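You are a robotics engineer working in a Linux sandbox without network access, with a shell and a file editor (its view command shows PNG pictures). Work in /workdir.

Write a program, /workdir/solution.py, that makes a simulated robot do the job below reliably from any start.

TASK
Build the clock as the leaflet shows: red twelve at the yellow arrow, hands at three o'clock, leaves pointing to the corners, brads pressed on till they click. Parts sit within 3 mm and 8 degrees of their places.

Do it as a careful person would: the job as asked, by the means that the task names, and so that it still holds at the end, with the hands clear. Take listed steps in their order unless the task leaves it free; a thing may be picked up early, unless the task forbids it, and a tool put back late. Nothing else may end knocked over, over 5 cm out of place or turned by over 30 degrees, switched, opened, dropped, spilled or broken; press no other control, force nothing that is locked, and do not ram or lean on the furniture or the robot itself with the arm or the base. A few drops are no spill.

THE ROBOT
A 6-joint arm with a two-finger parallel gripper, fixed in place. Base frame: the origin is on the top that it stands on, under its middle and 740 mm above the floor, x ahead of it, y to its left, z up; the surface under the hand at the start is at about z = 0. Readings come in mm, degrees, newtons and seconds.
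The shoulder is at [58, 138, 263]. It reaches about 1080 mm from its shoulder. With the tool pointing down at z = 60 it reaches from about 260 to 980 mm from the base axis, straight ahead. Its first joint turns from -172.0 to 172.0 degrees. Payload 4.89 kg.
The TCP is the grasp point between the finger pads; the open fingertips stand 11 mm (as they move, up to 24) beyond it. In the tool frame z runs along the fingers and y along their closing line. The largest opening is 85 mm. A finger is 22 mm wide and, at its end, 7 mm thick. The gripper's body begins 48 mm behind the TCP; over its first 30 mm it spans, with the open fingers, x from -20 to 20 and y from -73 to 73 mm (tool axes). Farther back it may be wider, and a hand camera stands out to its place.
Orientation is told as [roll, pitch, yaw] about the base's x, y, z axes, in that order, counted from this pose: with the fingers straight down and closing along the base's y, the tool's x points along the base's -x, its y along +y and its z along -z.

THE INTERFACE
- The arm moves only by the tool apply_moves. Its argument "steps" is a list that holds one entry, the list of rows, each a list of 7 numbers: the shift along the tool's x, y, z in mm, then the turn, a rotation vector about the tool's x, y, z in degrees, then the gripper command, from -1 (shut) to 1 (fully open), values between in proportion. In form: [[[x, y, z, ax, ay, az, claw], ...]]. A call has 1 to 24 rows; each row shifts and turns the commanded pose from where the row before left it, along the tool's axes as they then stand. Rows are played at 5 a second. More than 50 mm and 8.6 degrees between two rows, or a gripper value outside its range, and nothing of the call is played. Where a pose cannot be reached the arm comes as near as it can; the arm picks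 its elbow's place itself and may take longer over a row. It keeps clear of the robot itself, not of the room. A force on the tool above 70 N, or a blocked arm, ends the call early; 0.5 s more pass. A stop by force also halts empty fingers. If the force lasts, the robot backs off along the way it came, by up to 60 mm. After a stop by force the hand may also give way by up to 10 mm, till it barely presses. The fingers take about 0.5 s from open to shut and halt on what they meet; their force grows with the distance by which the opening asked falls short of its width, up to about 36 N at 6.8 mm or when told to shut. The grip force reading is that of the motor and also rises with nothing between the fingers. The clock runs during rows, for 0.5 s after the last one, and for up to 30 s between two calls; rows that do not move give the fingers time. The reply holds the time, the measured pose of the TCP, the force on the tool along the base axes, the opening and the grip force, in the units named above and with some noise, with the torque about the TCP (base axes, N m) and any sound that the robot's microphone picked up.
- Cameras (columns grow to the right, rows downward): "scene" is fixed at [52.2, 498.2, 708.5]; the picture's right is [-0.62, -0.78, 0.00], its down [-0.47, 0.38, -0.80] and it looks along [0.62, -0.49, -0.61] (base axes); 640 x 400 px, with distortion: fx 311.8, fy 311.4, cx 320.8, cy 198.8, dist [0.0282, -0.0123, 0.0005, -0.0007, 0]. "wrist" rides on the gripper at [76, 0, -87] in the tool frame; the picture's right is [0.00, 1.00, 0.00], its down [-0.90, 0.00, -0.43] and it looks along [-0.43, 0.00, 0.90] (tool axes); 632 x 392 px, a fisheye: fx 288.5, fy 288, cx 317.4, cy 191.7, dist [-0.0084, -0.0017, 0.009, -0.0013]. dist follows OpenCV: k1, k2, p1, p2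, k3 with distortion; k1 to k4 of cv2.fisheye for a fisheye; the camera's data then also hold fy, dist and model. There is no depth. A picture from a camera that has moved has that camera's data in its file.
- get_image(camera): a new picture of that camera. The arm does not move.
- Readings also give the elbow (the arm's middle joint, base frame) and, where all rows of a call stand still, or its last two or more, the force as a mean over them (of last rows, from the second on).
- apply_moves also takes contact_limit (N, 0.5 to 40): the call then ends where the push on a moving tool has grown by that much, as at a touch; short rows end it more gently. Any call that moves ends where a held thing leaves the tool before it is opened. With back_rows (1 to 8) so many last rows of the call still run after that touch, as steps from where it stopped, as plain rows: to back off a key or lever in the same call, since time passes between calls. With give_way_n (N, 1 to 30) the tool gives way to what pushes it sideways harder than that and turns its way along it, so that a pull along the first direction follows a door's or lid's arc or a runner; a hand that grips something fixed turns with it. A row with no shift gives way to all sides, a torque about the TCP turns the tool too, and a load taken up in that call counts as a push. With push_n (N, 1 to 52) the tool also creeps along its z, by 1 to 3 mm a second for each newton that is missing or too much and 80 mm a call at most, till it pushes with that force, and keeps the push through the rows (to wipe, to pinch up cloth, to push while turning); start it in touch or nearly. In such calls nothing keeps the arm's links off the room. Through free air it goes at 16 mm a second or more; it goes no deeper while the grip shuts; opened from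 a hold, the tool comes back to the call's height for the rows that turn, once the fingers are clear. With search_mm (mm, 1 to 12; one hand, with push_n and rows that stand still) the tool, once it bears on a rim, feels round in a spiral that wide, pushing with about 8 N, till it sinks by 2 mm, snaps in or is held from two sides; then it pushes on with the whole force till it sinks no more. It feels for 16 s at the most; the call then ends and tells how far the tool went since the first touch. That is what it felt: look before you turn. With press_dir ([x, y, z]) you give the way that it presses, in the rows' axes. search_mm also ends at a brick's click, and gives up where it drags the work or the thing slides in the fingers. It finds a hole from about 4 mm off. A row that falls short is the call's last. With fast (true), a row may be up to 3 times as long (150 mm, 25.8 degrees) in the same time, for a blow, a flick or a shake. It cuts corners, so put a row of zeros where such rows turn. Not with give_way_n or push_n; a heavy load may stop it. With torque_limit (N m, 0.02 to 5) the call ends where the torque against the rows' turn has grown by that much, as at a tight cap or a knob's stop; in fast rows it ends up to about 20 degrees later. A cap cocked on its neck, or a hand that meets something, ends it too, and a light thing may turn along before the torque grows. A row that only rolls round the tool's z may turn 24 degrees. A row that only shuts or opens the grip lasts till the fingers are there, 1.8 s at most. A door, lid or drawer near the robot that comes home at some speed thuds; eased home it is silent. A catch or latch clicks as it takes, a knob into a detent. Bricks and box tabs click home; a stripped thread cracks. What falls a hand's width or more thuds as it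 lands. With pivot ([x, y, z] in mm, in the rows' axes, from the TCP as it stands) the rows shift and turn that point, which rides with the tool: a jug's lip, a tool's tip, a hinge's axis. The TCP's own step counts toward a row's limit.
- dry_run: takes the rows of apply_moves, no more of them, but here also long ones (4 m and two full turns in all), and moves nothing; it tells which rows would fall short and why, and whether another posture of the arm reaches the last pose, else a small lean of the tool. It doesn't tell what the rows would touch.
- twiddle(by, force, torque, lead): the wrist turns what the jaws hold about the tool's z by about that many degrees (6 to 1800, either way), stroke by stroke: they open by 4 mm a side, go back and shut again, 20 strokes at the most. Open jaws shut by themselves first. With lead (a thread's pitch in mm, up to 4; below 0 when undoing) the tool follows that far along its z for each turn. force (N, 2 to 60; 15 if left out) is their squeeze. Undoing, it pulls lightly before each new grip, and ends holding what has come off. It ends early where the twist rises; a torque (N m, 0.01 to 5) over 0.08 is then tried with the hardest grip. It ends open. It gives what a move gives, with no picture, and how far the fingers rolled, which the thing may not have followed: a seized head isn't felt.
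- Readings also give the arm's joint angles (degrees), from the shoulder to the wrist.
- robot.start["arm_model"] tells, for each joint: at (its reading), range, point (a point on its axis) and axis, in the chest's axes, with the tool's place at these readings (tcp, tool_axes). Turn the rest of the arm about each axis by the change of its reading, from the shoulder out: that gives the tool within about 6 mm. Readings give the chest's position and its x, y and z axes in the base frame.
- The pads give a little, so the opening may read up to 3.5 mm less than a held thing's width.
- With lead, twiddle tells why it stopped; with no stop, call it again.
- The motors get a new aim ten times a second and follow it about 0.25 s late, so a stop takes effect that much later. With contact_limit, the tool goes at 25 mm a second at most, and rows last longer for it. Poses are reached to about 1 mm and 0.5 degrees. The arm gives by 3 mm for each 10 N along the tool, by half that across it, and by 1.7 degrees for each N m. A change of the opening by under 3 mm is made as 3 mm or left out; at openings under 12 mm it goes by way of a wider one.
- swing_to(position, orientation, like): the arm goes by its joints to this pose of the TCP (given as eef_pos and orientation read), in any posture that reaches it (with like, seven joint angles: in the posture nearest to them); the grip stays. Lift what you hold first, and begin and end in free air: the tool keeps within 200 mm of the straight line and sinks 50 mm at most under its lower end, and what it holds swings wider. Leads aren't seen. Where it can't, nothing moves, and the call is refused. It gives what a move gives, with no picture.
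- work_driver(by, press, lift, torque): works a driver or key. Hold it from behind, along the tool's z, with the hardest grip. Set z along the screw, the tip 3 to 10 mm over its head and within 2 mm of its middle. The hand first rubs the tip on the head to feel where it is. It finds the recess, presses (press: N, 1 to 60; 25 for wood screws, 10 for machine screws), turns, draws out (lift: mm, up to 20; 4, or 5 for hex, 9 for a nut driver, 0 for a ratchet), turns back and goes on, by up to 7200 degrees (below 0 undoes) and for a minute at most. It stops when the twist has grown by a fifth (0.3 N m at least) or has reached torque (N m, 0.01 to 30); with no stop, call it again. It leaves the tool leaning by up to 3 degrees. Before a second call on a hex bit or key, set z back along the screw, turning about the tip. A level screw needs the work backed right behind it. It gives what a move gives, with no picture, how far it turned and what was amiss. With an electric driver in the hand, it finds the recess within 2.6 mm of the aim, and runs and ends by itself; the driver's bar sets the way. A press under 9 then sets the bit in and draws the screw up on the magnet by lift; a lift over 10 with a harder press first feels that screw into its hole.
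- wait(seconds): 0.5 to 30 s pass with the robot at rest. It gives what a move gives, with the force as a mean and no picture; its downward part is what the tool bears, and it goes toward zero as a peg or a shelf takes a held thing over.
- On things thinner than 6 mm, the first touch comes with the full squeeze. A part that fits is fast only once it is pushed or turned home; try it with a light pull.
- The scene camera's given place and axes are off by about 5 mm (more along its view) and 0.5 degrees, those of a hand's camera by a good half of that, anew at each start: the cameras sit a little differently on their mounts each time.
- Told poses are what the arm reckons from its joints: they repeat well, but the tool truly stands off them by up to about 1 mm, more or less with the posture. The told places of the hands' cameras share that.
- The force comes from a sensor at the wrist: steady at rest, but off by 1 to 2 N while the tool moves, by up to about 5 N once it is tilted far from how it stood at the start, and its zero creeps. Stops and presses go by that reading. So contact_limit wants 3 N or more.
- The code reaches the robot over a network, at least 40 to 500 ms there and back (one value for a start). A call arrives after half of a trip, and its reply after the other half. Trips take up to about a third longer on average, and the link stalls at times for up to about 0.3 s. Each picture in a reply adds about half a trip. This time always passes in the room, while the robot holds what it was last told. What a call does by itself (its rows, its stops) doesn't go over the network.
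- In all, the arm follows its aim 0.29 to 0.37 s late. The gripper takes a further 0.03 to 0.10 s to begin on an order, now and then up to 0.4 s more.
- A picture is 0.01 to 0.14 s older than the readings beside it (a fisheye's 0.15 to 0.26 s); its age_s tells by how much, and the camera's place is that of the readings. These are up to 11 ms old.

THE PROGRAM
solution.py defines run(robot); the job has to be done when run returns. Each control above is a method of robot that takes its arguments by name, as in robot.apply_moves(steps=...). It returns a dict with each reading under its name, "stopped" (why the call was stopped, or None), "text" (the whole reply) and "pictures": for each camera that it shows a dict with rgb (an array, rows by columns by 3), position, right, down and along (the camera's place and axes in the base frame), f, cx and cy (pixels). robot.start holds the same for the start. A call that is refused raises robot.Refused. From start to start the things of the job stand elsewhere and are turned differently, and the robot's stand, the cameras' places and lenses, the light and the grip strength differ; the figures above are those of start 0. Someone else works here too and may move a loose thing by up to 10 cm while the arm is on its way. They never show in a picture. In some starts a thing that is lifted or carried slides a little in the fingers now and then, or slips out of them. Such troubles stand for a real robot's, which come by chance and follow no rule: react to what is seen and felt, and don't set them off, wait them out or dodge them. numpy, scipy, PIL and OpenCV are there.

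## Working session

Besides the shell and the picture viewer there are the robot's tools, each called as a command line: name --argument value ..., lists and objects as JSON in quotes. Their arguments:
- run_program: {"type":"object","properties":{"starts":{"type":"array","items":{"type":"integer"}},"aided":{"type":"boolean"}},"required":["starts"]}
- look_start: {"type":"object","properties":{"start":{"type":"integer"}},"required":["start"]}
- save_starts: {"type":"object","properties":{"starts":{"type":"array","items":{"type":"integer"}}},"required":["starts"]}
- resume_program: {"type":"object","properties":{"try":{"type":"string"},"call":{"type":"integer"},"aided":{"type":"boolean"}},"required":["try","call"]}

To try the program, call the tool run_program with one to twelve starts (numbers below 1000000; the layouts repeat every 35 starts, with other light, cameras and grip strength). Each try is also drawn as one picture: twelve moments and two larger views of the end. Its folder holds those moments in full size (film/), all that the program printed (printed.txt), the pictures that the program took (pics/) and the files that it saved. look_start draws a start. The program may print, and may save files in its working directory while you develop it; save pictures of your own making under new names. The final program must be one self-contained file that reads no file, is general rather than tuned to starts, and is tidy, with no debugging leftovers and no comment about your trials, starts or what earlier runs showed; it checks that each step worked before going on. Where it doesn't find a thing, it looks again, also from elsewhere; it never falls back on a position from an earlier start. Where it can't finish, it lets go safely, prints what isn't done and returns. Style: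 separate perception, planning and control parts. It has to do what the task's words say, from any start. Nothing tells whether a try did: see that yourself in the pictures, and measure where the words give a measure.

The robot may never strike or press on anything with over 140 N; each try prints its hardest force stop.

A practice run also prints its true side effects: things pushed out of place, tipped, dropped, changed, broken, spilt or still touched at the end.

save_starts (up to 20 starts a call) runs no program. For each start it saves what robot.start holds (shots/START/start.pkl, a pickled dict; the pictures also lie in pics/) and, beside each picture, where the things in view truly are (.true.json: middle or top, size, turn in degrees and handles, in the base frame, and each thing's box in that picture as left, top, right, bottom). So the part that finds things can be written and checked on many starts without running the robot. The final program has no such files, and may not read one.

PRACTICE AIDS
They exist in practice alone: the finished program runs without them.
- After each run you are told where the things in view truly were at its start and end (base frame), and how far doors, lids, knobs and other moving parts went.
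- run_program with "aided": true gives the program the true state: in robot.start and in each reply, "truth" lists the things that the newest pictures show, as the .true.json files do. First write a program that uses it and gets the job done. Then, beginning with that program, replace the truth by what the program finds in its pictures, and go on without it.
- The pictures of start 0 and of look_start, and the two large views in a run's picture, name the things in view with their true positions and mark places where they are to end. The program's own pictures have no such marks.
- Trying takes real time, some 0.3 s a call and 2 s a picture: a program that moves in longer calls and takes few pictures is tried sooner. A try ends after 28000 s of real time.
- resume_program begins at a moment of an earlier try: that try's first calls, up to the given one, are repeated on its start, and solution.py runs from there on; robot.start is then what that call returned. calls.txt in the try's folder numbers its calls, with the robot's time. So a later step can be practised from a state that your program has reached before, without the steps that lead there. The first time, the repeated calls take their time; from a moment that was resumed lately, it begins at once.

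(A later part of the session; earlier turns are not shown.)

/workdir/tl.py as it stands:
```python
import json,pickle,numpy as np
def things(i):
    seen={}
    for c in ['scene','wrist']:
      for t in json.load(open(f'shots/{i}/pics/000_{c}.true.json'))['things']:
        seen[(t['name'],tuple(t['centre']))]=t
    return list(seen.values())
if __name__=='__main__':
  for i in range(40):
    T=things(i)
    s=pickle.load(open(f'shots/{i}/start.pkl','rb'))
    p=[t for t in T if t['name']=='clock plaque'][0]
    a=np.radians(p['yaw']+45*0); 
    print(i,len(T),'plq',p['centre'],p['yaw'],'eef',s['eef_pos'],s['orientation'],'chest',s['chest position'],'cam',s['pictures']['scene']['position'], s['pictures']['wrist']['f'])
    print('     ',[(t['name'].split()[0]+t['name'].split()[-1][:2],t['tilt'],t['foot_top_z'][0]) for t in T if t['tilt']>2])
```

```bash
cd /workdir && cat src/h_space.py dev_run.py dev_hooks.py mk.py data.py build.sh; ls; ls runs
```

```text
# ======================================================================================
# Planning: free space, routes and viewpoints.
# ======================================================================================

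class HeightMap:
    """The workplace as a map of heights, to test tool poses against."""

    ORIGIN, SIZE = np.array([-400.0, -1000.0]), (2000, 1700)
    COARSE = 5
    TALL = 2000.0

    def __init__(self):
        self.heights = np.zeros(self.SIZE, np.float32)
        self._widened = {}

    def add(self, triangles):
        """Raises the map to the highest corner of each triangle."""
        corners = (triangles[..., :2] - self.ORIGIN).round().astype(np.int32)
        low = np.clip(corners.min(axis=(0, 1)), 0, None)
        high = np.maximum(corners.max(axis=(0, 1)) + 1, low)
        region = self.heights[low[1]:high[1], low[0]:high[0]]
        if region.size:
            layer, tops = np.zeros_like(region), triangles[..., 2].max(axis=1)
            for k in np.argsort(tops):
                cv2.fillConvexPoly(layer, corners[k] - low, float(tops[k]))
            np.maximum(region, layer, out=region)
        self._widened.clear()

    def at(self, points, margin=0):
        """The greatest height within the margin of each point."""
        cell = 1 if margin < 8 else self.COARSE
        if margin not in self._widened:
            heights = self.heights
            if cell > 1:
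                heights = cv2.dilate(heights, np.ones((cell, cell), np.uint8))
                heights = np.ascontiguousarray(heights[cell // 2::cell, cell // 2::cell])
            size = 2 * round(margin / cell) + 1
            self._widened[margin] = cv2.dilate(
                heights, cv2.getStructuringElement(cv2.MORPH_ELLIPSE, (size, size)))
        heights = self._widened[margin]
        index = ((points[..., :2] - self.ORIGIN + 0.5) / cell).astype(int)
        return heights[np.clip(index[..., 1], 0, heights.shape[0] - 1),
                       np.clip(index[..., 0], 0, heights.shape[1] - 1)]

    def clearance(self, tools, points, margin):
        """For each tool pose, how high the lowest of these points on the tool stays."""
        batches = (placed_by(batch, points) for batch in np.array_split(tools, len(tools) // 1000 + 1))
        return np.concatenate([(placed[..., 2] - self.at(placed, margin)).min(axis=1)
                               for placed in batches])


def pad_points(opening, gap=0.0):
    """Points on the fingertips, all the way from this opening to one that is a gap wider a side."""
    half, tip = opening / 2, fingertip(opening)
    pads = both_sides((-11, half, tip - 38), (11, half + 7 + gap, tip))
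    points = np.concatenate([box_points(*pad, 3.2) for pad in pads])
    return points[(np.abs(points[:, 0]) > 10.9) | (points[:, 2] > tip - 0.1)]


def hand_points(opening):
    return np.concatenate([box_points(*part, 16) for part in finger_links(opening) + HAND_BODY])


def placed_by(tools, points):
    return points @ tools[:, :3, :3].transpose(0, 2, 1) + tools[:, None, :3, 3]


def nearest_to_segment(points, start, end):
    """For each row, the least distance of its points from its segment."""
    along, points = (end - start)[:, None], points - start[:, None]
    share = np.clip(np.sum(points * along, axis=2) / np.sum(along * along, axis=2), 0, 1)
    return np.linalg.norm(points - share[..., None] * along, axis=2).min(axis=1)


def map_of(scene, but=None):
    """The heights of the workplace; walls are taken to stand close behind and beside the mat."""
    space = HeightMap()
    space.add(stand_triangles())
    if scene.mat is not None:
        x, y = MAT_HALF
        space.add(apply(scene.mat, sheet(rectangle(MAT_HALF))))
        for low, high in (((-2000, y + 230), (2000, 2000)), ((-2000, -y), (-x - 200, 2000))):
            space.add(apply(scene.mat, box((*low, 0), (*high, HeightMap.TALL))))
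        (width, length), lean = LEAFLET_HALF, np.radians(LEAFLET_LEAN)
        for up in np.arange(0, 2 * length, 8.0):
            space.add(apply(scene.leaflet, box(
                (-width - 2, up * np.sin(lean) - 2, 0),
                (width + 2, 2 * length * np.sin(lean) + 30, 6 + (up + 8) * np.cos(lean)))))
    if scene.plaque is not None:
        space.add(apply(scene.plaque, np.concatenate(PLAQUE_SOLID)))
    for T, half in zip(scene.racks, RACK_HALVES):
        space.add(apply(T, rack_solid(half)))
    for part in scene.parts:
        if part is not but:
            space.add(part.solid)
    return space


class Planner:
    """Chooses tool poses that the arm reaches without touching anything, and ways to them."""

    LINK_RADIUS = 62
    UNSEEN = 48.0    # how high a part may reach that lies where none is known

    def __init__(self, kinematics):
        self.kinematics = kinematics

    def in_reach(self, tools, opening):
        """Which poses the arm takes without coming near itself; its joints and their places."""
        joints, good = self.kinematics.inverse(tools)
        _, points, axes = self.kinematics.forward(joints)
        hand = placed_by(tools, hand_points(opening))
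        wrist = np.stack([tools[:, :3, 3] - length * tools[:, :3, 2]
                          for length in (170, 205, 245, 280)] + [points[:, 4]], axis=1)
        elbow = points[:, 2] + 131 * axes[:, 1]
        for start, end in ((points[:, 0], points[:, 1]), (points[:, 1], elbow)):
            good &= (nearest_to_segment(hand, start, end) > 92)
            good &= (nearest_to_segment(wrist, start, end) > 142)
        near_plate = np.linalg.norm(np.maximum(np.abs(hand - STAND_PLATE.mean(axis=0))
                                               - np.ptp(STAND_PLATE, axis=0) / 2, 0), axis=2)
        return good & (near_plate.min(axis=1) > 16), joints, points

    def arm_clear(self, tools, space, opening):
        """Which poses are in reach with the hand's body and the arm's links clear; the joints."""
        good = space.clearance(tools, hand_points(opening), 10) > 4
        joints = np.tile(self.kinematics.home, (len(tools), 1))
        if good.any():
            reached, joints[good], points = self.in_reach(tools[good], opening)
            elbow, wrist = points[:, 2], points[:, 3]
            behind = [tools[good, :3, 3] - length * tools[good, :3, 2] for length in (190, 245)]
            links = np.stack([wrist + share * (elbow - wrist) for share in (0, 0.2, 0.4)]
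                             + [points[:, 4]] + behind, axis=1)
            room = links[..., 2] - space.at(links, self.LINK_RADIUS)
            good[good] = reached & (room.min(axis=1) > self.LINK_RADIUS)
        return good, joints

    def pose_clear(self, tools, space, opening, gap, load=np.zeros((0, 3))):
        """As arm_clear, with the fingertips and their load at least the gap above everything."""
        good, joints = self.arm_clear(tools, space, opening)
        return good & (space.clearance(tools, np.vstack([pad_points(opening), load]), 5) > gap), joints

    def sweep(self, start, goal):
        """Poses from start to goal, turning the way round that the last joint allows."""
        joints = self.kinematics.inverse(np.array([start, goal]))[0]
        swing = joints[1] - joints[0]
        spin = swing[0] - swing[-1]
        spin += wrap(yaw_of(goal) - yaw_of(start) - spin)
        lean = angle(start[:3, 2], goal[:3, 2])
        count = int(max(distance(start, goal) / 36, np.hypot(spin, lean) / 6.5)) + 1
        return np.array([tool_pose(start[:3, 3] + share * (goal[:3, 3] - start[:3, 3]),
                                   yaw_of(start) + share * spin,
                                   start[:3, 2] + share * (goal[:3, 2] - start[:3, 2]))
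                         for share in np.linspace(0, 1, count + 1)[1:]])

    def route(self, start, goal, space, opening, gap, load=np.zeros((0, 3))):
        """The lowest free way between two poses: straight, over the top, or by way of the middle."""
        def lifted(T, height):
            return shifted(T, max(0, height - T[2, 3]) * Z)

        def middle(T):
            base = self.kinematics.points[0] * (1, 1, 0)
            position = base + 400 * unit((T[:3, 3] - base) * (1, 1, 0)) + T[2, 3] * Z
            return tool_pose(position, yaw_of(T))

        ways = [[]]
        for heights in ((75, 95, 115, 140), (175, 215, 335)):
            ends = [(lifted(start, height), lifted(goal, height)) for height in heights]
            ways += [[up, down] for up, down in ends]
            for up, down in ends[1:]:
                ways += [[up, middle(up), down], [up, middle(down), down],
                         [up, middle(up), middle(down), down], [middle(up), middle(down)],
                         [middle(up), down], [up, middle(down)]]
        tips = np.vstack([pad_points(opening), load])
        least = min(gap, space.clearance(np.array([start, goal]), tips, 5).min() - 1)
        for stations in ways:
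            stations = [start] + stations + [goal]
            way = np.concatenate([self.sweep(a, b) for a, b in zip(stations, stations[1:])])
            fine = np.array([blend(a, b, share) for a, b in zip([start, *way], way)
                             for share in (0.25, 0.5, 0.75, 1)])
            aside = np.minimum(*(np.linalg.norm((fine - end)[:, :2, 3], axis=1) for end in (start, goal)))
            low = placed_by(fine, tips)[..., 2].min(axis=1) < self.UNSEEN
            if ((space.clearance(fine, tips, 5) < np.where(aside > 15, gap, least))
                    | (low & (aside > 15))).any():
                continue
            good, joints = self.arm_clear(way, space, opening)
            good |= [distance(T, start) + np.linalg.norm(turn_between(T, start)) < 12 for T in way]
            if good.all() and np.abs(np.diff(joints, axis=0))[1:].max(initial=0) < 40:
                return way
        return None

    def viewpoint(self, target, reach, space, opening, gap, now, wish=None, unlike=()):
        """A tool pose from which the hand camera sees the target from about that far.

        wish is the line of sight that is preferred; those in unlike are to be avoided."""
        candidates, costs, sights = [], [], []
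        for yaw in np.arange(-180, 180, 15.0):
            forward, left = turn(Z, yaw) @ X, turn(Z, yaw) @ Y
            for pitch, roll in ((0, 0), (12, 0), (25, 0), (40, 0), (-14, 0), (-28, 0), (-42, 0),
                                (0, 20), (0, -20), (-20, 20), (-20, -20), (20, 20), (20, -20)):
                direction = -Z + np.tan(np.radians(pitch)) * forward + np.tan(np.radians(roll)) * left
                T = tool_pose((0, 0, 0), yaw, direction)
                for slant, longer in ((28, 1), (10, 1), (22, 1.25), (0, 1.25), (10, 1.6)):
                    sight = T[:3, :3] @ turn(Y, -slant) @ Z
                    position = target - longer * reach * sight - T[:3, :3] @ CAMERA_PLACE
                    candidates.append(shifted(T, position))
                    sights.append(sight)
                    costs.append(np.hypot(pitch, roll) / 30 + 4 * (longer - 1) + (28 - slant) / 60)
        candidates, costs, sights = np.array(candidates), np.array(costs), np.array(sights)
        costs += np.abs(wrap(yaw_of(candidates) - yaw_of(now))) / 250
        costs += np.clip(angle(sights, -Z) - 45, 0, None) / 8
        if wish is not None:
            costs += angle(sights, wish) / 12
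        for other in unlike:
            costs += np.clip(42 - angle(sights, other), 0, None) / 8
        for back in (25, 45, 70):
            blocker = target - back * sights
            costs += 3 * (space.at(blocker) > blocker[:, 2] + 2)
        order = np.argsort(costs)
        for batch in np.array_split(order, 12):
            good = self.pose_clear(candidates[batch], space, opening, gap)[0]
            yield from candidates[batch[good]]
def run(robot):
    robot,arm,P,S=setup(robot); scout=Scout(arm,P,S); B=Builder(scout)
    if S.plaque is None: scout.find_workplace()
    for seat in SEATS:
        if any(p.seat is seat for p in S.parts): continue
        arm.play(arm.still(1)); checkpoint(seat.name,S,arm)
        if not B.fill(seat): print('FAILED',seat.name); break
    arm.play(arm.still(1)); checkpoint('end',S,arm)
    scout.look_at(S.plaque[:3,3],260,map_of(S))
import pickle, base64, time
np.set_printoptions(suppress=True, linewidth=170, precision=2)
class Dev:
    calls=0; views=[]; start=None; verbose=False; truth=None
def note(*a): print('   ',*[round(float(x),2) if isinstance(x,(float,np.floating)) else tuple(round(float(y),2) if isinstance(y,(float,np.floating)) else y for y in x) if isinstance(x,tuple) else {k:v for k,v in x.items() if k not in BORING} if isinstance(x,dict) else x for x in a])
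BORING=('stopped','text','time_s','eef_pos','orientation','force','ft_torque','opening','finger_force','joint angles','elbow','chest position','chest axes','pictures','truth','mean force','stops so far',"joints allow a turn about the tool's z of")
class Counted:
    def __init__(self, robot):
        self._r=robot; self.start=robot.start; self.Refused=robot.Refused
    def __getattr__(self, name):
        f=getattr(self._r,name)
        def call(**k):
            Dev.calls+=1; r=f(**k)
            if r.get('truth'): Dev.truth=r['truth']['things'] if isinstance(r['truth'],dict) else r['truth']
            if name!='get_image':
                extra={a:str(b)[:150] for a,b in r.items() if a not in BORING and 'as much as was asked' not in str(b)}
                if Dev.verbose or extra:
                    print('   #%d'%Dev.calls,{a:b for a,b in k.items() if a not in('steps','press_dir')} or '',r['eef_pos'],'F',r['force'],'op',r['opening'],r['finger_force'],extra or r['stopped'] or '')
            return r
        return call
_picture=Arm.picture
def picture(self,camera):
    v=_picture(self,camera); Dev.views.append((Dev.calls,v.tool,v.opening)); v.number=Dev.calls; return v
Arm.picture=picture
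def dump_scene(S):
    return dict(plaque=S.plaque,mat=S.mat,leaflet=S.leaflet,racks=S.racks,seat=S.camera.seat,chroma=S.camera.mat_chroma,
        parts=[(p.kind.name,p.pose,p.quality,p.seat and p.seat.name) for p in S.parts])
def load_scene(d,S):
    S.plaque,S.mat,S.leaflet,S.racks,S.camera.seat,S.camera.mat_chroma=(d[k] for k in ('plaque','mat','leaflet','racks','seat','chroma'))
    KK={k.name:k for k in KINDS}; SS={s.name:s for s in SEATS}; S.parts=[]
    for n,p,q,s in d['parts']:
        S.parts.append(Part(KK[n],p,q)); S.parts[-1].seat=SS.get(s)
    return S
CKS={}
def checkpoint(name,S,arm):
    CKS[Dev.calls]=dict(dump_scene(S),name=name,claw=arm.claw,start={k:Dev.start[k] for k in ('arm_model','chest position','chest axes')})
    pickle.dump((CKS,Dev.views),open('ck.pkl','wb')); print('== #%d %s t=%.0f cpu=%.0f'%(Dev.calls,name,arm.reply['time_s'],time.process_time()))
def setup(robot):
    robot=Counted(robot); arm=Arm(robot); S=Scene(); Dev.start=robot.start
    if 'STATE' in globals():
        Dev.calls,d=pickle.loads(base64.b64decode(STATE)); load_scene(d,S); Dev.start=d['start']; arm.claw=d['claw']
    return robot,arm,Planner(Kinematics(Dev.start)),S
# mk.py dev_file [run checkpoint [call]]
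import sys,subprocess,pickle,base64
files=['dev_hooks.py']
if len(sys.argv)>2:
    C,_=pickle.load(open(f'runs/{sys.argv[2]}/ck.pkl','rb')); n=int(sys.argv[3])
    open('dev_state.py','w').write('STATE=%r\n'%base64.b64encode(pickle.dumps((int(sys.argv[-1]),C[n]))).decode()); files.append('dev_state.py')
subprocess.run(['./build.sh',*files,sys.argv[1]])
from lib import *
from crop import save,bright,grid,lab
import pickle,os,time
np.set_printoptions(suppress=True,linewidth=170,precision=2)
RUNS=['007_start5','007_start10','008_start0','008_start28','009_start56','009_start69','009_start46','009_start41','009_start50','009_start64']
def load(r):
    o,M,T,st=pickle.load(open(f'runs/{r}/shots.pkl','rb')); cam=Camera()
    V={}
    for x in o: V.setdefault(x[0],[]).append(View(cam,*x[1:]))
    f=f'runs/{r}/cal.pkl'
    if not os.path.exists(f):
        plq=[t for t in T if t['name'].startswith('clock')][0]
        P0=pose([*plq['centre'][:2],28],turn(Z,plq['yaw']))
        def place(x,v): return invert(v.told@nudged(np.eye(4),x[6:12]))@nudged(P0,x[:6])
        x,sc=align(PLAQUE,V['cal'],place,[5,5,5,.2,.2,2,4,4,4,.5,.5,.5],(5,4,2.5,1.5,1,.5,.3,.3))
        print(r,x.round(2),round(sc,2)); cam.seat=nudged(np.eye(4),x[6:12]); P=nudged(P0,x[:6])
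        pts=apply(P,np.array([(a,b,-20) for a in np.linspace(-150,150,20) for b in (-115,115)]))
        ch=np.median(np.concatenate([sampled(v.layer('chroma'),v.project(pts[v.shows(pts)])[None])[0] for v in V['cal']]),0)[:2]
        pickle.dump((cam.seat,ch,P),open(f,'wb'))
    cam.seat,cam.mat_chroma,P=pickle.load(open(f,'rb'))
    return V,M,T,P
def crop(v,P,w,n=300,draw=(),layer=None):
    P=np.array(P,float); e=v.eye; d=unit(P-e); ex=np.cross(d,Z); ex=unit(ex if np.linalg.norm(ex)>.05 else -v.pose[:3,0]); ey=np.cross(ex,d)
    a=(np.arange(n)+.5)/n*w-w/2; G=P+a[None,:,None]*ex-a[:,None,None]*ey
    src=v.rgb if layer is None else np.dstack([(255*v.layer(l)).astype(np.uint8) for l in (layer*3)[:3]])
    im=bright(cv2.remap(src,v.project(G).astype(np.float32),None,cv2.INTER_CUBIC)).copy()
    for sh,T in draw:
        sh=getattr(sh,'shape',sh) if not isinstance(sh,np.ndarray) else sh
        Q=apply(T,sh.points[sh.visible_edges(apply(invert(T),e))[0]]) if hasattr(sh,'points') else apply(T,sh)
        Q=e+(Q-e)*(((P-e)@d)/((Q-e)@d))[:,None]-P
        for q in Q: cv2.circle(im,(int((q@ex/w+.5)*n*8-4),int((-q@ey/w+.5)*n*8-4)),7,(255,0,255),-1,cv2.LINE_AA,3)
    return im
def kind_of(name):
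    return {'cream':RING,'short':HOUR_HAND,'long':MINUTE_HAND,'gold':GOLD_GEAR,'teal':TEAL_GEAR,'orange':ORANGE_GEAR,'white':WHITE_GEAR,'wooden':BOBBIN,'red':RED_FLOWER,'yellow':YELLOW_FLOWER,'blue':BLUE_FLOWER,'green':SPRIG}.get(name.split()[0])
def scene(r):
    V,M,T,P=load(r); S=Scene(); S.camera=V['cal'][0].camera
    S.plaque,S.mat,S.leaflet,S.racks,pp=pickle.load(open(f'runs/{r}/scene.pkl','rb'))
    KK={k.name:k for k in globals().values() if isinstance(k,Kind)}
    S.parts=[Part(KK[n],p,q) for n,p,q in pp]; return V,M,T,S
def nearest(vs,h,n=3): return sorted([v for v in vs if v.shows(h)[0]],key=lambda v:np.linalg.norm(v.eye-h))[:n]
import json,glob
from dev_state_io import load_scene
def run_data(r,ck=None):
    """scene at checkpoint ck (default last) and views by call number"""
    C,L=pickle.load(open(f'runs/{r}/ck.pkl','rb')); S=load_scene(C[ck or max(C)],Scene()); V={}
    files=sorted(f for f in glob.glob(f'runs/{r}/pics/*_wrist.png') if not f.endswith('/000_wrist.png'))
    files.sort(key=lambda f:int(os.path.basename(f).split('_')[0]))
    class Lazy(dict):
        def __missing__(self,n):
            k=[x[0] for x in L].index(n); f=files[k]; p=json.load(open(f[:-3]+'json')); p['rgb']=cv2.imread(f)[...,::-1].copy()
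            self[n]=View(S.camera,p,L[k][1],L[k][2]); return self[n]
    V=Lazy(); V.numbers=[x[0] for x in L]; V.C=C; return S,V
#!/bin/bash
# usage: build.sh [extra dev file]   -> solution.py
cd /workdir
python3 - "$@" <<'P'
import glob,sys
parts=[open(f).read().strip('\n') for f in sorted(glob.glob('src/[a-z]_*.py'))]
lib='\n\n\n'.join(parts)+'\n'
open('lib.py','w').write(lib)
open('solution.py','w').write(lib+''.join('\n\n'+open(f).read() for f in sys.argv[1:]))
P
build.sh
cal1.py
crop.py
data.py
dev_collect.py
dev_head.py
dev_hooks.py
dev_orbit.py
dev_run.py
dev_state.py
dev_state_io.py
dev_x.py
eng.py
geo.py
lib.py
mini.py
mk.py
pics
runs
shots
solution.py
src
start0
t.py
t_plan.py
t_survey.py
tl.py
v
003_start0
004_start0
005_start0
006_start4
007_start10
007_start5
008_start0
008_start28
009_start41
009_start46
009_start50
009_start56
009_start64
009_start69
010_start41
011_start5
012_start2
013_start2
014_start2
015_start2
016_start2
017_start2
```

```bash
cd /workdir; cat runs/017_start2/printed.txt | cut -c1-260 | head -90; python3 tl.py
```

```text
== #55 dial ring t=130 cpu=1
    take [ 282.44 -120.38    8.14] 0.0 w 20 5.5 tilt 0.0 0.09 tip [ 50.23 -13.46   3.5 ] short 3.36
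dial ring: the part is no longer where it lay
    take [245.89 -80.05   7.72] 0.0 w 20 5.5 tilt 24.0 24.0 tip [-52.    -7.05   6.59] short 0.0
    measured [ 0.08 -0.07  0.28] [0. 0. 0.]
    reach [-0.11 -0.37  0.53] [ 0.32 -0.3  -0.27]
    grip 18.8 [-0.13 -0.46  0.3 ]
    set down [ 305.06 -126.97    7.82] 0.4
    take [ 303.41 -127.45    8.12] 0.0 w 20 5.5 tilt 0.0 0.09 tip [50.23 13.46  3.5 ] short 3.35
    measured [ 0.18  0.15 -0.12] [0. 0. 0.]
    reach [0.34 0.4  0.4 ] [0.1  0.2  0.03]
    grip 18.8 [0.24 0.4  0.4 ]
    plaque 0.82
    in hand (0.55, 0.59) (array([-0.06, -0.23, -0.  ]), array([-0., -0., -0.]))
    reach [ 0.52 -0.02 -0.24] [0.34 0.18 0.33]
    above [-0.46  0.24]
    rim 4.84
   #91 {'push_n': 9, 'search_mm': 5} [409.6, 5.4, 54.1] F [1.1, -1.8, -1.9] op 19.2 20.9 {'the tool went since the first touch': '[-4.8, -1.7, -6.0]', 'stopped in row 6': 'the force on the tool passed its limit at 80 N (the readings are from after the stop); t
    searched -1.26 [-5.82 -2.55]
    height -1.26 3.75
    seated 0.57 [ 0.01 -0.03  0.07] -0.29
== #95 bobbin for the white gear t=242 cpu=10
    take [739.49 230.98   7.99] 0.0 w 16 5.5 tilt 0.0 0.09 tip [0. 0. 2.] short 0.0
    measured [-0.08  0.01  0.01] [0. 0. 0.]
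    reach [ 0.29  0.1  -0.36] [-0.1  -0.1   0.09]
    grip 16.0 [ 0.29  0.1  -0.46]
    plaque 0.8
    in hand (0.57, 0.8) (array([-0.01,  0.04,  0.  ]), array([ 0., -0.,  0.]))
    reach [-0.13 -0.79 -0.33] [ 0.08 -0.04 -0.16]
    reach [ 0.36  0.51 -0.33] [ 0.08 -0.04 -0.16]
    above [-0.36  0.51]
    height -0.27 0.0
    seated 1.27 [0.   0.02 0.11] 120.0
== #109 bobbin for the orange gear t=270 cpu=11
    take [724.06 175.86   7.57] 0.0 w 16 5.5 tilt 0.0 0.09 tip [0. 0. 3.] short 0.0
    measured [0.13 0.07 0.43] [0. 0. 0.]
    reach [-0.45 -0.75 -0.56] [ 0.1  -0.   -0.05]
    reach [-0.29  0.32  0.44] [ 0.1  -0.   -0.05]
    grip 14.8 [-0.29  0.32  0.44]
    plaque 0.77
    in hand (0.58, 0.66) (array([ 0.46,  0.03, -0.  ]), array([ 0.,  0., -0.]))
    reach [0.12 0.69 0.1 ] [-0.02  0.16 -0.01]
    reach [ 0.03 -0.47  0.09] [ 0.08  0.26 -0.01]
    above [ 0.1  -0.46]
    height -0.3 0.0
    seated 1.14 [ 0.02 -0.07 -1.16] 135.01
== #125 teal gear t=301 cpu=13
    take [617.86 158.95   9.09] 0.0 w 16.0 5.5 tilt 0.0 0.09 tip [0.  0.  5.5] short 0.0
    measured [-0.11 -0.3  -1.09] [0. 0. 0.]
    reach [ 0.17 -0.02  0.04] [0.2  0.2  0.17]
    grip 15.5 [ 0.19 -0.11 -0.06]
    plaque 0.81
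    in hand (0.34, 0.67) (array([-0.1 ,  0.02, -0.  ]), array([-0.,  0.,  0.]))
    reach [ 0.06 -0.16 -0.1 ] [-0.24  0.24  0.15]
    above [-0.02 -0.17]
    height 0.1 0.0
    seated 1.01 [0.02 0.   0.89] 149.97
== #139 gold gear t=327 cpu=15
    take [682.37  95.58   8.75] 0.0 w 16.0 5.5 tilt 0.0 0.09 tip [0.  0.  5.5] short 0.0
    measured [-0.65 -0.31 -0.75] [0. 0. 0.]
    reach [ 0.15 -0.26 -0.36] [ 0.3  -0.   -0.19]
    grip 16.0 [ 0.14 -0.16 -0.46]
    plaque 0.71
    in hand (0.31, 0.49) (array([-0.21, -0.16,  0.  ]), array([ 0., -0., -0.]))
    reach [ 0.19 -0.63  0.07] [ 0.08  0.16 -0.  ]
    reach [ 0.24  0.32 -0.13] [ 0.08  0.16 -0.  ]
    above [-0.32  0.24]
    height 0.03 0.0
    seated 0.84 [-0.07  0.05 -0.12] 135.02
== #154 white gear t=355 cpu=17
    take [821.14 239.23   7.88] 0.0 w 16.0 5.5 tilt 0.0 0.09 tip [0.  0.  5.5] short 0.0
    measured [0.56 0.1  0.12] [0. 0. 0.]
    reach [-0.17 -0.1   0.04] [-0.1   0.1  -0.05]
    grip 16.0 [-0.17 -0.1   0.14]
    plaque 0.8
    in hand (0.34, 0.66) (array([ 0.29, -0.04,  0.  ]), array([-0.,  0.,  0.]))
    reach [ 0.5   0.24 -0.27] [-0.32 -0.24 -0.24]
    above [-0.5   0.23]
    height 0.27 0.0
    seated 1.09 [-0.01  0.01  0.75] 120.0
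== #168 orange gear t=384 cpu=19
    take [800.69  92.29   4.75] 0.0 w 16.0 5.5 tilt 0.0 0.09 tip [0.  0.  5.5] short 0.0
    measured [ 1.96 -2.61  0.12] [-6.86  3.49  0.74]
    reach [ 0.16  0.55 -0.61] [-0.35  0.16  0.06]
    reach [ 0.08 -0.18  0.2 ] [0.25 0.16 0.06]
    grip 16.0 [-0.01 -0.2   0.09]
    set down [799.42  92.11   4.82] 7.65
orange gear: the part did not go into its seat
    take [799.54  92.14   4.32] 8.46 w 16.0 5.5 tilt 5.39 5.94 tip [-0.   -0.16  6.51] short 0.0
    measured [ 0.35  0.46 -0.06] [ 0.62 -0.85  3.83]
0 16 plq [477.0, 88.0, 35.0] -135.0 eef [498.6, 141.0, 279.6] [-0.1, -0.1, 0.0] chest [0.2, 0.0, 262.8] cam [ 52.2 498.2 708.5] 288.5
      [('orangege', 9, -1.0), ('bluefl', 55, -8.0), ('greensp', 172, -4.0), ('greensp', 90, -11.0)]
1 16 plq [442.0, 53.0, 35.0] -135.0 eef [501.6, -118.8, 293.2] [0.0, 0.1, 0.0] chest [-0.0, -0.1, 263.3] cam [401.  497.5 707.6] 288.5
      [('orangege', 12, 0.0), ('whitege', 14, -1.0), ('greensp', 90, -11.0)]
2 16 plq [442.0, 53.0, 35.0] -135.0 eef [515.0, -177.8, 333.9] [0.0, 0.0, 0.0] chest [-0.1, 0.1, 263.0] cam [400.8 497.6 708.2] 288.5
      [('orangege', 9, -1.0)]
3 16 plq [443.0, 61.0, 35.0] -134.0 eef [567.8, 288.9, 353.0] [0.0, 0.0, -0.1] chest [0.1, -0.2, 263.1] cam [222.4 647.8 548.5] 288.5
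      []
4 16 plq [442.0, 53.0, 35.0] -135.0 eef [635.4, 110.4, 274.0] [-0.1, 0.1, -0.1] chest [0.2, 0.0, 263.1] cam [221.5 497.5 548.1] 288.5
      [('whitege', 14, -2.0), ('greensp', 67, -8.0)]
5 16 plq [442.0, 53.0, 35.0] -135.0 eef [408.9, -383.2, 314.7] [0.0, 0.0, 0.0] chest [-0.1, -0.0, 263.0] cam [400.  497.4 548.3] 288.5
      [('woodenbo', 90, -3.0), ('redfl', 180, 0.0), ('greensp', 90, -4.0)]
6 16 plq [405.0, 60.0, 35.0] 134.0 eef [457.4, -408.1, 276.1] [0.0, 0.0, 0.0] chest [-0.1, 0.3, 263.0] cam [399.8 647.4 549.3] 288.5
      []
7 16 plq [442.0, 53.0, 35.0] -135.0 eef [397.3, 182.6, 275.0] [0.1, 0.0, 0.4] chest [-0.1, 0.1, 263.0] cam [  49.7 -497.9  707.3] 288.5
      [('greensp', 90, -11.0)]
8 16 plq [477.0, 88.0, 35.0] -135.0 eef [394.3, 411.5, 286.5] [0.0, 0.0, 0.0] chest [-0.0, 0.1, 262.9] cam [  52.9 -499.   548.8] 288.5
      [('greensp', 90, -4.0)]
9 16 plq [513.0, 124.0, 35.0] -135.0 eef [434.3, -125.9, 322.1] [0.0, -0.1, 0.0] chest [-0.0, 0.0, 263.2] cam [222.4 498.4 548.6] 288.5
      [('orangege', 11, -2.0), ('redfl', 180, 0.0), ('greensp', 90, -11.0)]
10 16 plq [450.0, -275.0, 35.0] -180.0 eef [446.8, -122.3, 306.1] [0.0, 0.0, 0.0] chest [-0.0, 0.1, 262.9] cam [398.5 497.1 709.2] 288.5
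      [('orangege', 13, -2.0), ('redfl', 65, -13.0), ('yellowfl', 180, 0.0), ('greensp', 90, -11.0)]
11 16 plq [477.0, 88.0, 35.0] -135.0 eef [522.2, -326.9, 342.0] [0.0, 0.0, 0.0] chest [-0.2, -0.2, 262.9] cam [  52.7 -500.   547.7] 288.5
      [('whitege', 14, 0.0), ('redfl', 55, -16.0), ('yellowfl', 55, -19.0)]
12 16 plq [442.0, 53.0, 35.0] -135.0 eef [566.1, -81.5, 293.3] [0.0, 0.0, 0.1] chest [0.2, 0.1, 263.0] cam [  52.1 -498.4  548.4] 288.5
      [('greensp', 90, -11.0)]
13 16 plq [442.0, 53.0, 35.0] -135.0 eef [411.1, 427.3, 285.5] [0.0, 0.0, 0.0] chest [-0.0, -0.1, 263.0] cam [  50.  -497.2  548.5] 288.5
      [('yellowfl', 38, -12.0), ('greensp', 172, -4.0)]
14 16 plq [442.0, 53.0, 35.0] -135.0 eef [411.1, 191.2, 262.0] [0.0, 0.0, -0.1] chest [-0.1, 0.1, 262.9] cam [  52.6 -499.7  707.6] 288.5
      [('orangege', 10, -2.0), ('bluefl', 55, -8.0), ('greensp', 90, -4.0)]
15 16 plq [449.0, 104.0, 35.0] 138.0 eef [617.8, 27.9, 257.0] [0.0, 0.0, 0.0] chest [0.0, -0.2, 262.8] cam [222.1 498.4 709.3] 288.5
      [('redfl', 180, 0.0), ('redfl', 73, -11.0), ('greensp', 90, -11.0)]
16 16 plq [442.0, 53.0, 35.0] -135.0 eef [531.0, 73.0, 276.2] [0.0, 0.0, 0.0] chest [-0.1, -0.0, 262.8] cam [222.4 499.  708.4] 288.5
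      [('greensp', 90, -10.0)]
17 16 plq [442.0, 53.0, 35.0] -135.0 eef [472.2, -293.9, 289.1] [0.0, 0.0, 0.0] chest [-0.1, -0.0, 263.0] cam [400.3 647.  548.9] 288.5
      [('greensp', 24, -15.0)]
18 16 plq [513.0, 124.0, 35.0] -135.0 eef [400.9, 352.1, 286.7] [0.0, 0.0, 0.0] chest [0.1, 0.1, 263.0] cam [  52.3 -498.3  548.6] 288.5
      [('greensp', 172, -4.0)]
19 16 plq [513.0, 124.0, 35.0] -135.0 eef [608.6, 199.0, 302.6] [0.0, 0.0, 0.0] chest [-0.1, -0.1, 262.9] cam [400.1 498.8 707.5] 288.5
      [('orangege', 14, -3.0), ('bluefl', 54, -5.0)]
20 16 plq [442.0, 53.0, 35.0] -135.0 eef [521.6, 17.6, 289.3] [0.0, 0.0, 0.0] chest [0.1, 0.1, 263.2] cam [222.6 648.1 708.5] 288.5
      [('whitege', 16, -1.0), ('greensp', 67, -7.0)]
21 16 plq [396.0, 8.0, 35.0] -135.0 eef [502.9, -246.1, 256.3] [0.0, 0.1, -0.3] chest [-0.1, 0.0, 263.0] cam [  51.5 -497.9  548.3] 288.5
      [('whitege', 15, -2.0), ('redfl', 180, 0.0), ('greensp', 85, -4.0)]
22 16 plq [442.0, 53.0, 35.0] -135.0 eef [389.4, -224.9, 256.5] [0.0, -0.1, -0.1] chest [0.1, 0.0, 263.2] cam [401. 498. 708.] 288.5
      [('whitege', 23, -3.0), ('redfl', 54, -9.0), ('greensp', 90, -10.0)]
23 16 plq [450.0, -275.0, 35.0] -180.0 eef [80.2, -535.3, 252.6] [0.0, 0.0, 0.0] chest [0.0, -0.0, 262.9] cam [220.9 647.5 548.5] 288.5
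      [('orangege', 9, -2.0), ('greensp', 90, -2.0)]
24 16 plq [446.0, -265.0, 35.0] -179.0 eef [261.3, -436.7, 334.7] [0.0, 0.0, 0.0] chest [0.2, -0.2, 263.0] cam [400.3 497.  708.9] 288.5
      [('orangege', 9, -2.0), ('greensp', 4, 5.0)]
25 16 plq [513.0, 124.0, 35.0] -135.0 eef [608.2, 49.7, 276.9] [0.0, 0.1, -0.1] chest [-0.1, 0.0, 262.9] cam [222.  498.3 708.3] 288.5
      []
26 16 plq [450.0, -275.0, 35.0] 180.0 eef [161.7, -552.7, 254.1] [0.0, 0.0, -0.1] chest [-0.1, -0.0, 263.1] cam [399.  496.9 709.2] 288.5
      [('orangege', 12, -3.0), ('greensp', 90, -11.0)]
27 16 plq [510.0, 128.0, 35.0] -135.0 eef [562.6, 64.0, 332.9] [0.0, 0.1, 0.0] chest [-0.1, 0.1, 262.9] cam [401.  647.3 547.9] 288.5
      [('greensp', 90, -11.0)]
28 16 plq [442.0, 53.0, 35.0] -135.0 eef [456.3, -292.7, 307.5] [0.0, 0.0, 0.0] chest [0.0, -0.1, 263.2] cam [400.6 497.3 548.5] 288.5
      [('yellowfl', 180, 0.0), ('bluefl', 54, -10.0), ('greensp', 40, -13.0)]
29 16 plq [400.0, 57.0, 35.0] -43.0 eef [491.1, 321.2, 299.7] [0.0, 0.2, 0.0] chest [0.2, -0.1, 262.9] cam [220.4 646.8 548.6] 288.5
      [('woodenbo', 90, -3.0), ('redfl', 180, 0.0), ('greensp', 38, -15.0)]
30 16 plq [477.0, 88.0, 35.0] -135.0 eef [376.5, -263.1, 294.2] [0.1, 0.1, 0.0] chest [-0.0, 0.1, 262.7] cam [402.  497.7 548.8] 288.5
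      [('greensp', 172, -5.0)]
31 16 plq [450.0, -275.0, 35.0] 180.0 eef [575.2, -60.8, 324.1] [0.1, 0.0, 0.0] chest [-0.0, 0.0, 263.1] cam [398.4 647.1 708.7] 288.5
      [('redfl', 180, 0.0), ('greensp', 4, 5.0)]
32 16 plq [444.0, 63.0, 35.0] -134.0 eef [545.3, 196.9, 279.4] [0.0, 0.0, 0.0] chest [0.1, -0.0, 263.0] cam [401.  497.7 548.3] 288.5
      [('woodenbo', 90, -3.0)]
33 16 plq [442.0, 53.0, 35.0] -135.0 eef [491.1, -224.6, 309.1] [-0.1, 0.0, 0.0] chest [0.0, -0.2, 262.9] cam [  51.1 -497.5  547.8] 288.5
      []
34 16 plq [450.0, -275.0, 35.0] -180.0 eef [359.4, -408.4, 325.3] [0.0, 0.1, 0.0] chest [0.0, 0.1, 263.0] cam [398.8 497.5 708.5] 288.5
      [('whitege', 14, -2.0), ('redfl', 66, -13.0), ('greensp', 90, -11.0)]
35 16 plq [477.0, 88.0, 35.0] -135.0 eef [640.0, -71.6, 321.5] [0.0, 0.0, 0.1] chest [-0.1, 0.1, 263.0] cam [401.9 498.5 708.2] 288.5
      [('orangege', 9, -1.0), ('bluefl', 55, -8.0), ('greensp', 172, -4.0), ('greensp', 90, -11.0)]
36 16 plq [442.0, 53.0, 35.0] -135.0 eef [374.0, -274.5, 301.0] [0.0, 0.0, 0.0] chest [-0.1, -0.1, 263.1] cam [401.1 497.5 547.9] 288.5
      [('orangege', 12, 0.0), ('whitege', 14, -1.0), ('greensp', 90, -11.0)]
37 16 plq [442.0, 53.0, 35.0] -135.0 eef [546.8, -326.7, 299.7] [0.0, 0.0, 0.1] chest [0.0, 0.1, 263.0] cam [402.  497.6 549. ] 288.5
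      [('orangege', 9, -1.0)]
38 16 plq [443.0, 61.0, 35.0] -134.0 eef [421.7, 403.0, 306.7] [0.0, 0.0, 0.0] chest [0.3, -0.2, 262.9] cam [  50.6 -497.9  707.4] 288.5
      []
39 16 plq [442.0, 53.0, 35.0] -135.0 eef [429.5, 398.2, 262.5] [0.0, 0.0, 0.0] chest [0.1, 0.0, 263.0] cam [  50.5 -497.6  707.4] 288.5
      [('whitege', 14, -2.0), ('greensp', 67, -8.0)]
```

View /workdir/start0/pics/000_scene.png

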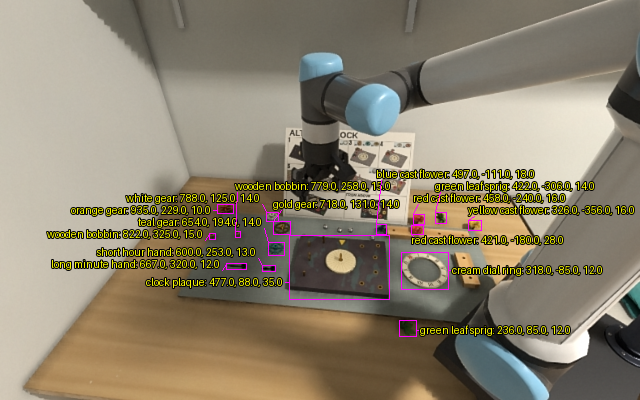

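```bash
cd /workdir && cat runs/017_start2/printed.txt | cut -c1-300 | sed -n '90,400p' | grep -v "reach \[" | sed -n '1,200p'
```

```text
    measured [ 0.35  0.46 -0.06] [ 0.62 -0.85  3.83]
    grip 14.8 [0.67 0.23 0.19]
    plaque 0.81
    in hand (0.31, 0.47) (array([-0.01, -1.06,  0.11]), array([-0., -0., -0.]))
    above [-0.57 -0.06]
    height 0.21 0.0
    seated 0.85 [-0.01 -0.03  1.19] -120.03
== #201 hour hand t=465 cpu=30
    take [554.49 208.14   7.24] 0.0 w 14 5.5 tilt 0.0 0.09 tip [0. 0. 2.] short 0.0
    measured [-0.29 -0.13  0.76] [ 0.   -0.    0.88]
    grip 13.2 [-0.14 -0.27 -0.31]
    plaque 0.72
    in hand (0.28, 0.34) (array([ 0.4 , -0.89,  0.  ]), array([ -0.  ,  -0.  , -11.14]))
    above [-0.1   0.64]
    height -0.03 0.0
    seated 0.56 [-0.04  0.02 -0.44] -0.39
== #216 minute hand t=497 cpu=32
    take [614.46 268.22   6.81] 0.0 w 14 5.5 tilt 0.0 0.09 tip [0. 0. 3.] short 0.0
    measured [0.08 0.   1.19] [ 0.   -0.    0.15]
    grip 13.2 [-0.53  0.24  0.09]
    plaque 0.8
    in hand (0.29, 0.37) (array([-0.03,  0.04,  0.  ]), array([ 0.  , -0.  , -5.39]))
    above [-0.36  0.23]
    height 0.06 0.0
    seated 0.57 [-0.01 -0.02  0.25] -1.21
== #232 brad of the teal gear t=532 cpu=33
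    take [530.36 -70.08   8.  ] 0.0 w 16 5.5 tilt 0.0 0.09 tip [0.  0.  1.5] short 0.0
    measured [ 0.2  -0.19  0.  ] [0. 0. 0.]
    grip 16.0 [ 0.26  0.73 -0.36]
    plaque 0.8
    in hand (0.35, 0.38) (array([ 0.16, -0.07, -0.  ]), array([0., 0., 0.]))
    above [-0.18 -0.39]
    height 0.26 0.0
    seated 1.19 [ 0.   -0.01  0.59] 164.9
    press 15 -0.2 
   #252 {'push_n': 28} [469.0, 162.5, 76.7] F [-7.8, -1.3, 28.2] op 0.0 11.5 {'heard': 'snap'}
    press 28 -1.1 snap
== #254 brad of the gold gear t=571 cpu=35
    take [554.06   3.04   8.  ] 0.0 w 16 5.5 tilt 0.0 0.09 tip [0.  0.  1.5] short 0.0
    measured [-1.59 -0.58  0.  ] [0. 0. 0.]
    grip 15.5 [-0.03  0.14 -0.16]
    plaque 0.74
    in hand (0.42, 0.48) (array([ 0.36, -0.55, -0.  ]), array([ 0., -0.,  0.]))
    above [-0.25  0.5 ]
    height 0.76 0.0
    seated 1.2 [-0.02  0.04  0.21] -150.02
    press 15 0.33 
   #274 {'push_n': 28} [549.5, 86.0, 76.6] F [-5.3, 1.0, 26.3] op 0.0 11.0 {'heard': 'snap'}
    press 28 -0.57 snap
== #276 brad of the white gear t=614 cpu=37
    take [618.02  56.17   8.  ] 0.0 w 16 5.5 tilt 0.0 0.09 tip [0.  0.  1.5] short 0.0
    measured [-0.57  0.27  0.  ] [0. 0. 0.]
    grip 16.0 [ 0.35 -0.04 -0.06]
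    plaque 0.81
    in hand (0.34, 0.42) (array([-0.23, -0.  ,  0.  ]), array([ 0.,  0., -0.]))
    above [-0.14  0.16]
    height 0.86 0.0
    seated 0.77 [-0.01 -0.01  0.59] 135.02
   #295 {'push_n': 15} [531.5, 44.1, 89.7] F [-4.5, 0.4, 16.6] op 0.0 11.3 {'heard': 'snap'}
    press 15 -0.74 snap
== #297 brad of the orange gear t=650 cpu=38
    take [598.2   10.35   8.  ] 0.0 w 16 5.5 tilt 0.0 0.09 tip [0.  0.  1.5] short 0.0
    measured [ 0.34 -0.02  0.  ] [0. 0. 0.]
    grip 15.5 [-0.46  0.27  0.44]
    plaque 0.78
    in hand (0.38, 0.41) (array([-0.51, -0.02,  0.  ]), array([ 0., -0.,  0.]))
    above [ 0.31 -0.49]
    height 0.8 0.0
    seated 1.21 [ 0.   -0.03  1.25] 150.02
   #314 {'push_n': 15} [503.8, 118.8, 89.6] F [-4.2, -1.0, 13.7] op 0.0 11.1 {'heard': 'snap'}
    press 15 -1.42 snap
== #316 brad of the hands t=684 cpu=40
    take [480.51 -67.25   8.  ] 0.0 w 16 5.5 tilt 0.0 0.09 tip [0.  0.  1.5] short 0.0
    measured [0.78 1.07 0.  ] [0. 0. 0.]
    grip 15.5 [ 0.05  0.07 -0.46]
    plaque 0.82
    in hand (0.47, 0.47) (array([ 0.32, -0.3 ,  0.  ]), array([-0., -0.,  0.]))
    above [0.3  0.44]
    height 0.4 0.0
    seated 1.05 [-0.01  0.03  0.26] -164.98
   #334 {'push_n': 15} [444.7, 53.9, 92.7] F [-4.4, 2.9, 15.4] op 0.0 11.0 {'heard': 'snap'}
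    press 15 -0.96 snap
== #336 blue flower t=722 cpu=41
    take [ 433.98 -166.44   25.92] 0.0 w 35 5.5 tilt 0.0 0.09 tip [0.  0.  7.5] short 0.0
    measured [ 0.69 -0.03  0.08] [0. 0. 0.]
    grip 34.0 [-0.34  0.28 -0.38]
    plaque 0.75
    in hand (0.62, 0.66) (array([-0.05,  0.04, -0.  ]), array([-0., -0.,  0.]))
    above [0.04 0.18]
    height -0.03 0.0
    seated 1.31 [-0.01  0.    0.68] 119.97
== #351 upper red flower t=750 cpu=43
    take [ 384.4  -215.83   26.76] 0.0 w 35 5.5 tilt 0.0 0.09 tip [0.  0.  1.5] short 0.0
    measured [ 0.74  0.12 -0.76] [0. 0. 0.]
    grip 34.0 [ 0.24  0.57 -0.28]
    plaque 0.7
    in hand (0.56, 0.74) (array([-0.45,  0.25,  0.  ]), array([-0., -0., -0.]))
    above [0.23 0.45]
    height 10.6 0.0
    seated 1.23 [-0.01 -0.02  1.18] 164.98
== #369 yellow flower t=780 cpu=45
    take [ 322.48 -376.94   14.95] 0.0 w 35 5.5 tilt 0.0 0.09 tip [0.  0.  1.5] short 0.0
    measured [ 1.76  1.54 -0.95] [ 7.33 -0.73 -1.75]
    grip 35.5 [ 0.33  0.02 -0.29]
    plaque 0.71
    in hand (0.57, 0.63) (array([ 0.06, -0.18,  0.  ]), array([ 0.,  0., -0.]))
    above [-0.34 -0.24]
    rim 13.23
   #382 {'push_n': 9, 'search_mm': 5} [359.2, 7.2, 60.3] F [-1.0, -2.7, 3.6] op 34.8 17.5 {'the tool went since the first touch': '[3.4, 3.8, -5.7]'}
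    searched 7.13 [3.76 3.76]
    height 6.43 0.0
    seated 0.27 [ 0.   -0.   16.62] -164.78
== #387 lower red flower t=829 cpu=47
    take [ 353.26 -309.11   22.58] 0.0 w 35 5.5 tilt 0.0 0.09 tip [0.  0.  7.5] short 0.0
    measured [ 0.53 -0.4  -0.98] [0. 0. 0.]
    grip 35.2 [0.57 0.01 0.32]
    plaque 0.72
    in hand (0.54, 0.7) (array([0.03, 0.03, 0.  ]), array([0., 0., 0.]))
    above [ 0.39 -0.27]
    height -1.64 0.0
    seated 1.25 [-0.   -0.01  0.62] -164.94
== #403 upper leaves t=860 cpu=49
    take [ 232.45 -233.78   25.49] 0.0 w 16 5.5 tilt 0.0 0.09 tip [-0.  -4.   2.5] short 0.0
    measured [ 0.31 -0.15  0.51] [-0.    0.    1.17]
    grip 12.0 [ 0.09  0.04 -0.16]
    plaque 0.74
    in hand (0.33, 0.75) (array([-0.05, -1.71, -0.07]), array([ -0.  , -10.22,  -1.48]))
    above [ 0.28 -0.11]
    height 1.61 1.32
    seated 1.34 [-0.01  0.   -0.33] 1.01
== #424 lower leaves t=905 cpu=53
    take [ 182.77 -184.67   25.7 ] 0.0 w 16 5.5 tilt 36.0 60.0 tip [-0.44 -0.76  8.21] short 0.0
    measured [0.18 0.37 0.3 ] [ 0.25  0.   -0.34]
    grip 12.0 [-0.28 -0.35 -0.64]
    set down [539.52 280.27  21.46] 23.9
lower leaves: there is no way to grip the part
lower leaves: there is no way to grip the part
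lower leaves: there is no way to grip the part
lower leaves: there is no way to grip the part
lower leaves: there is no way to grip the part
lower leaves: there is no way to grip the part
lower leaves: there is no way to grip the part
lower leaves: there is no way to grip the part
lower leaves: there is no way to grip the part
FAILED lower leaves
== #486 end t=1071 cpu=84
```

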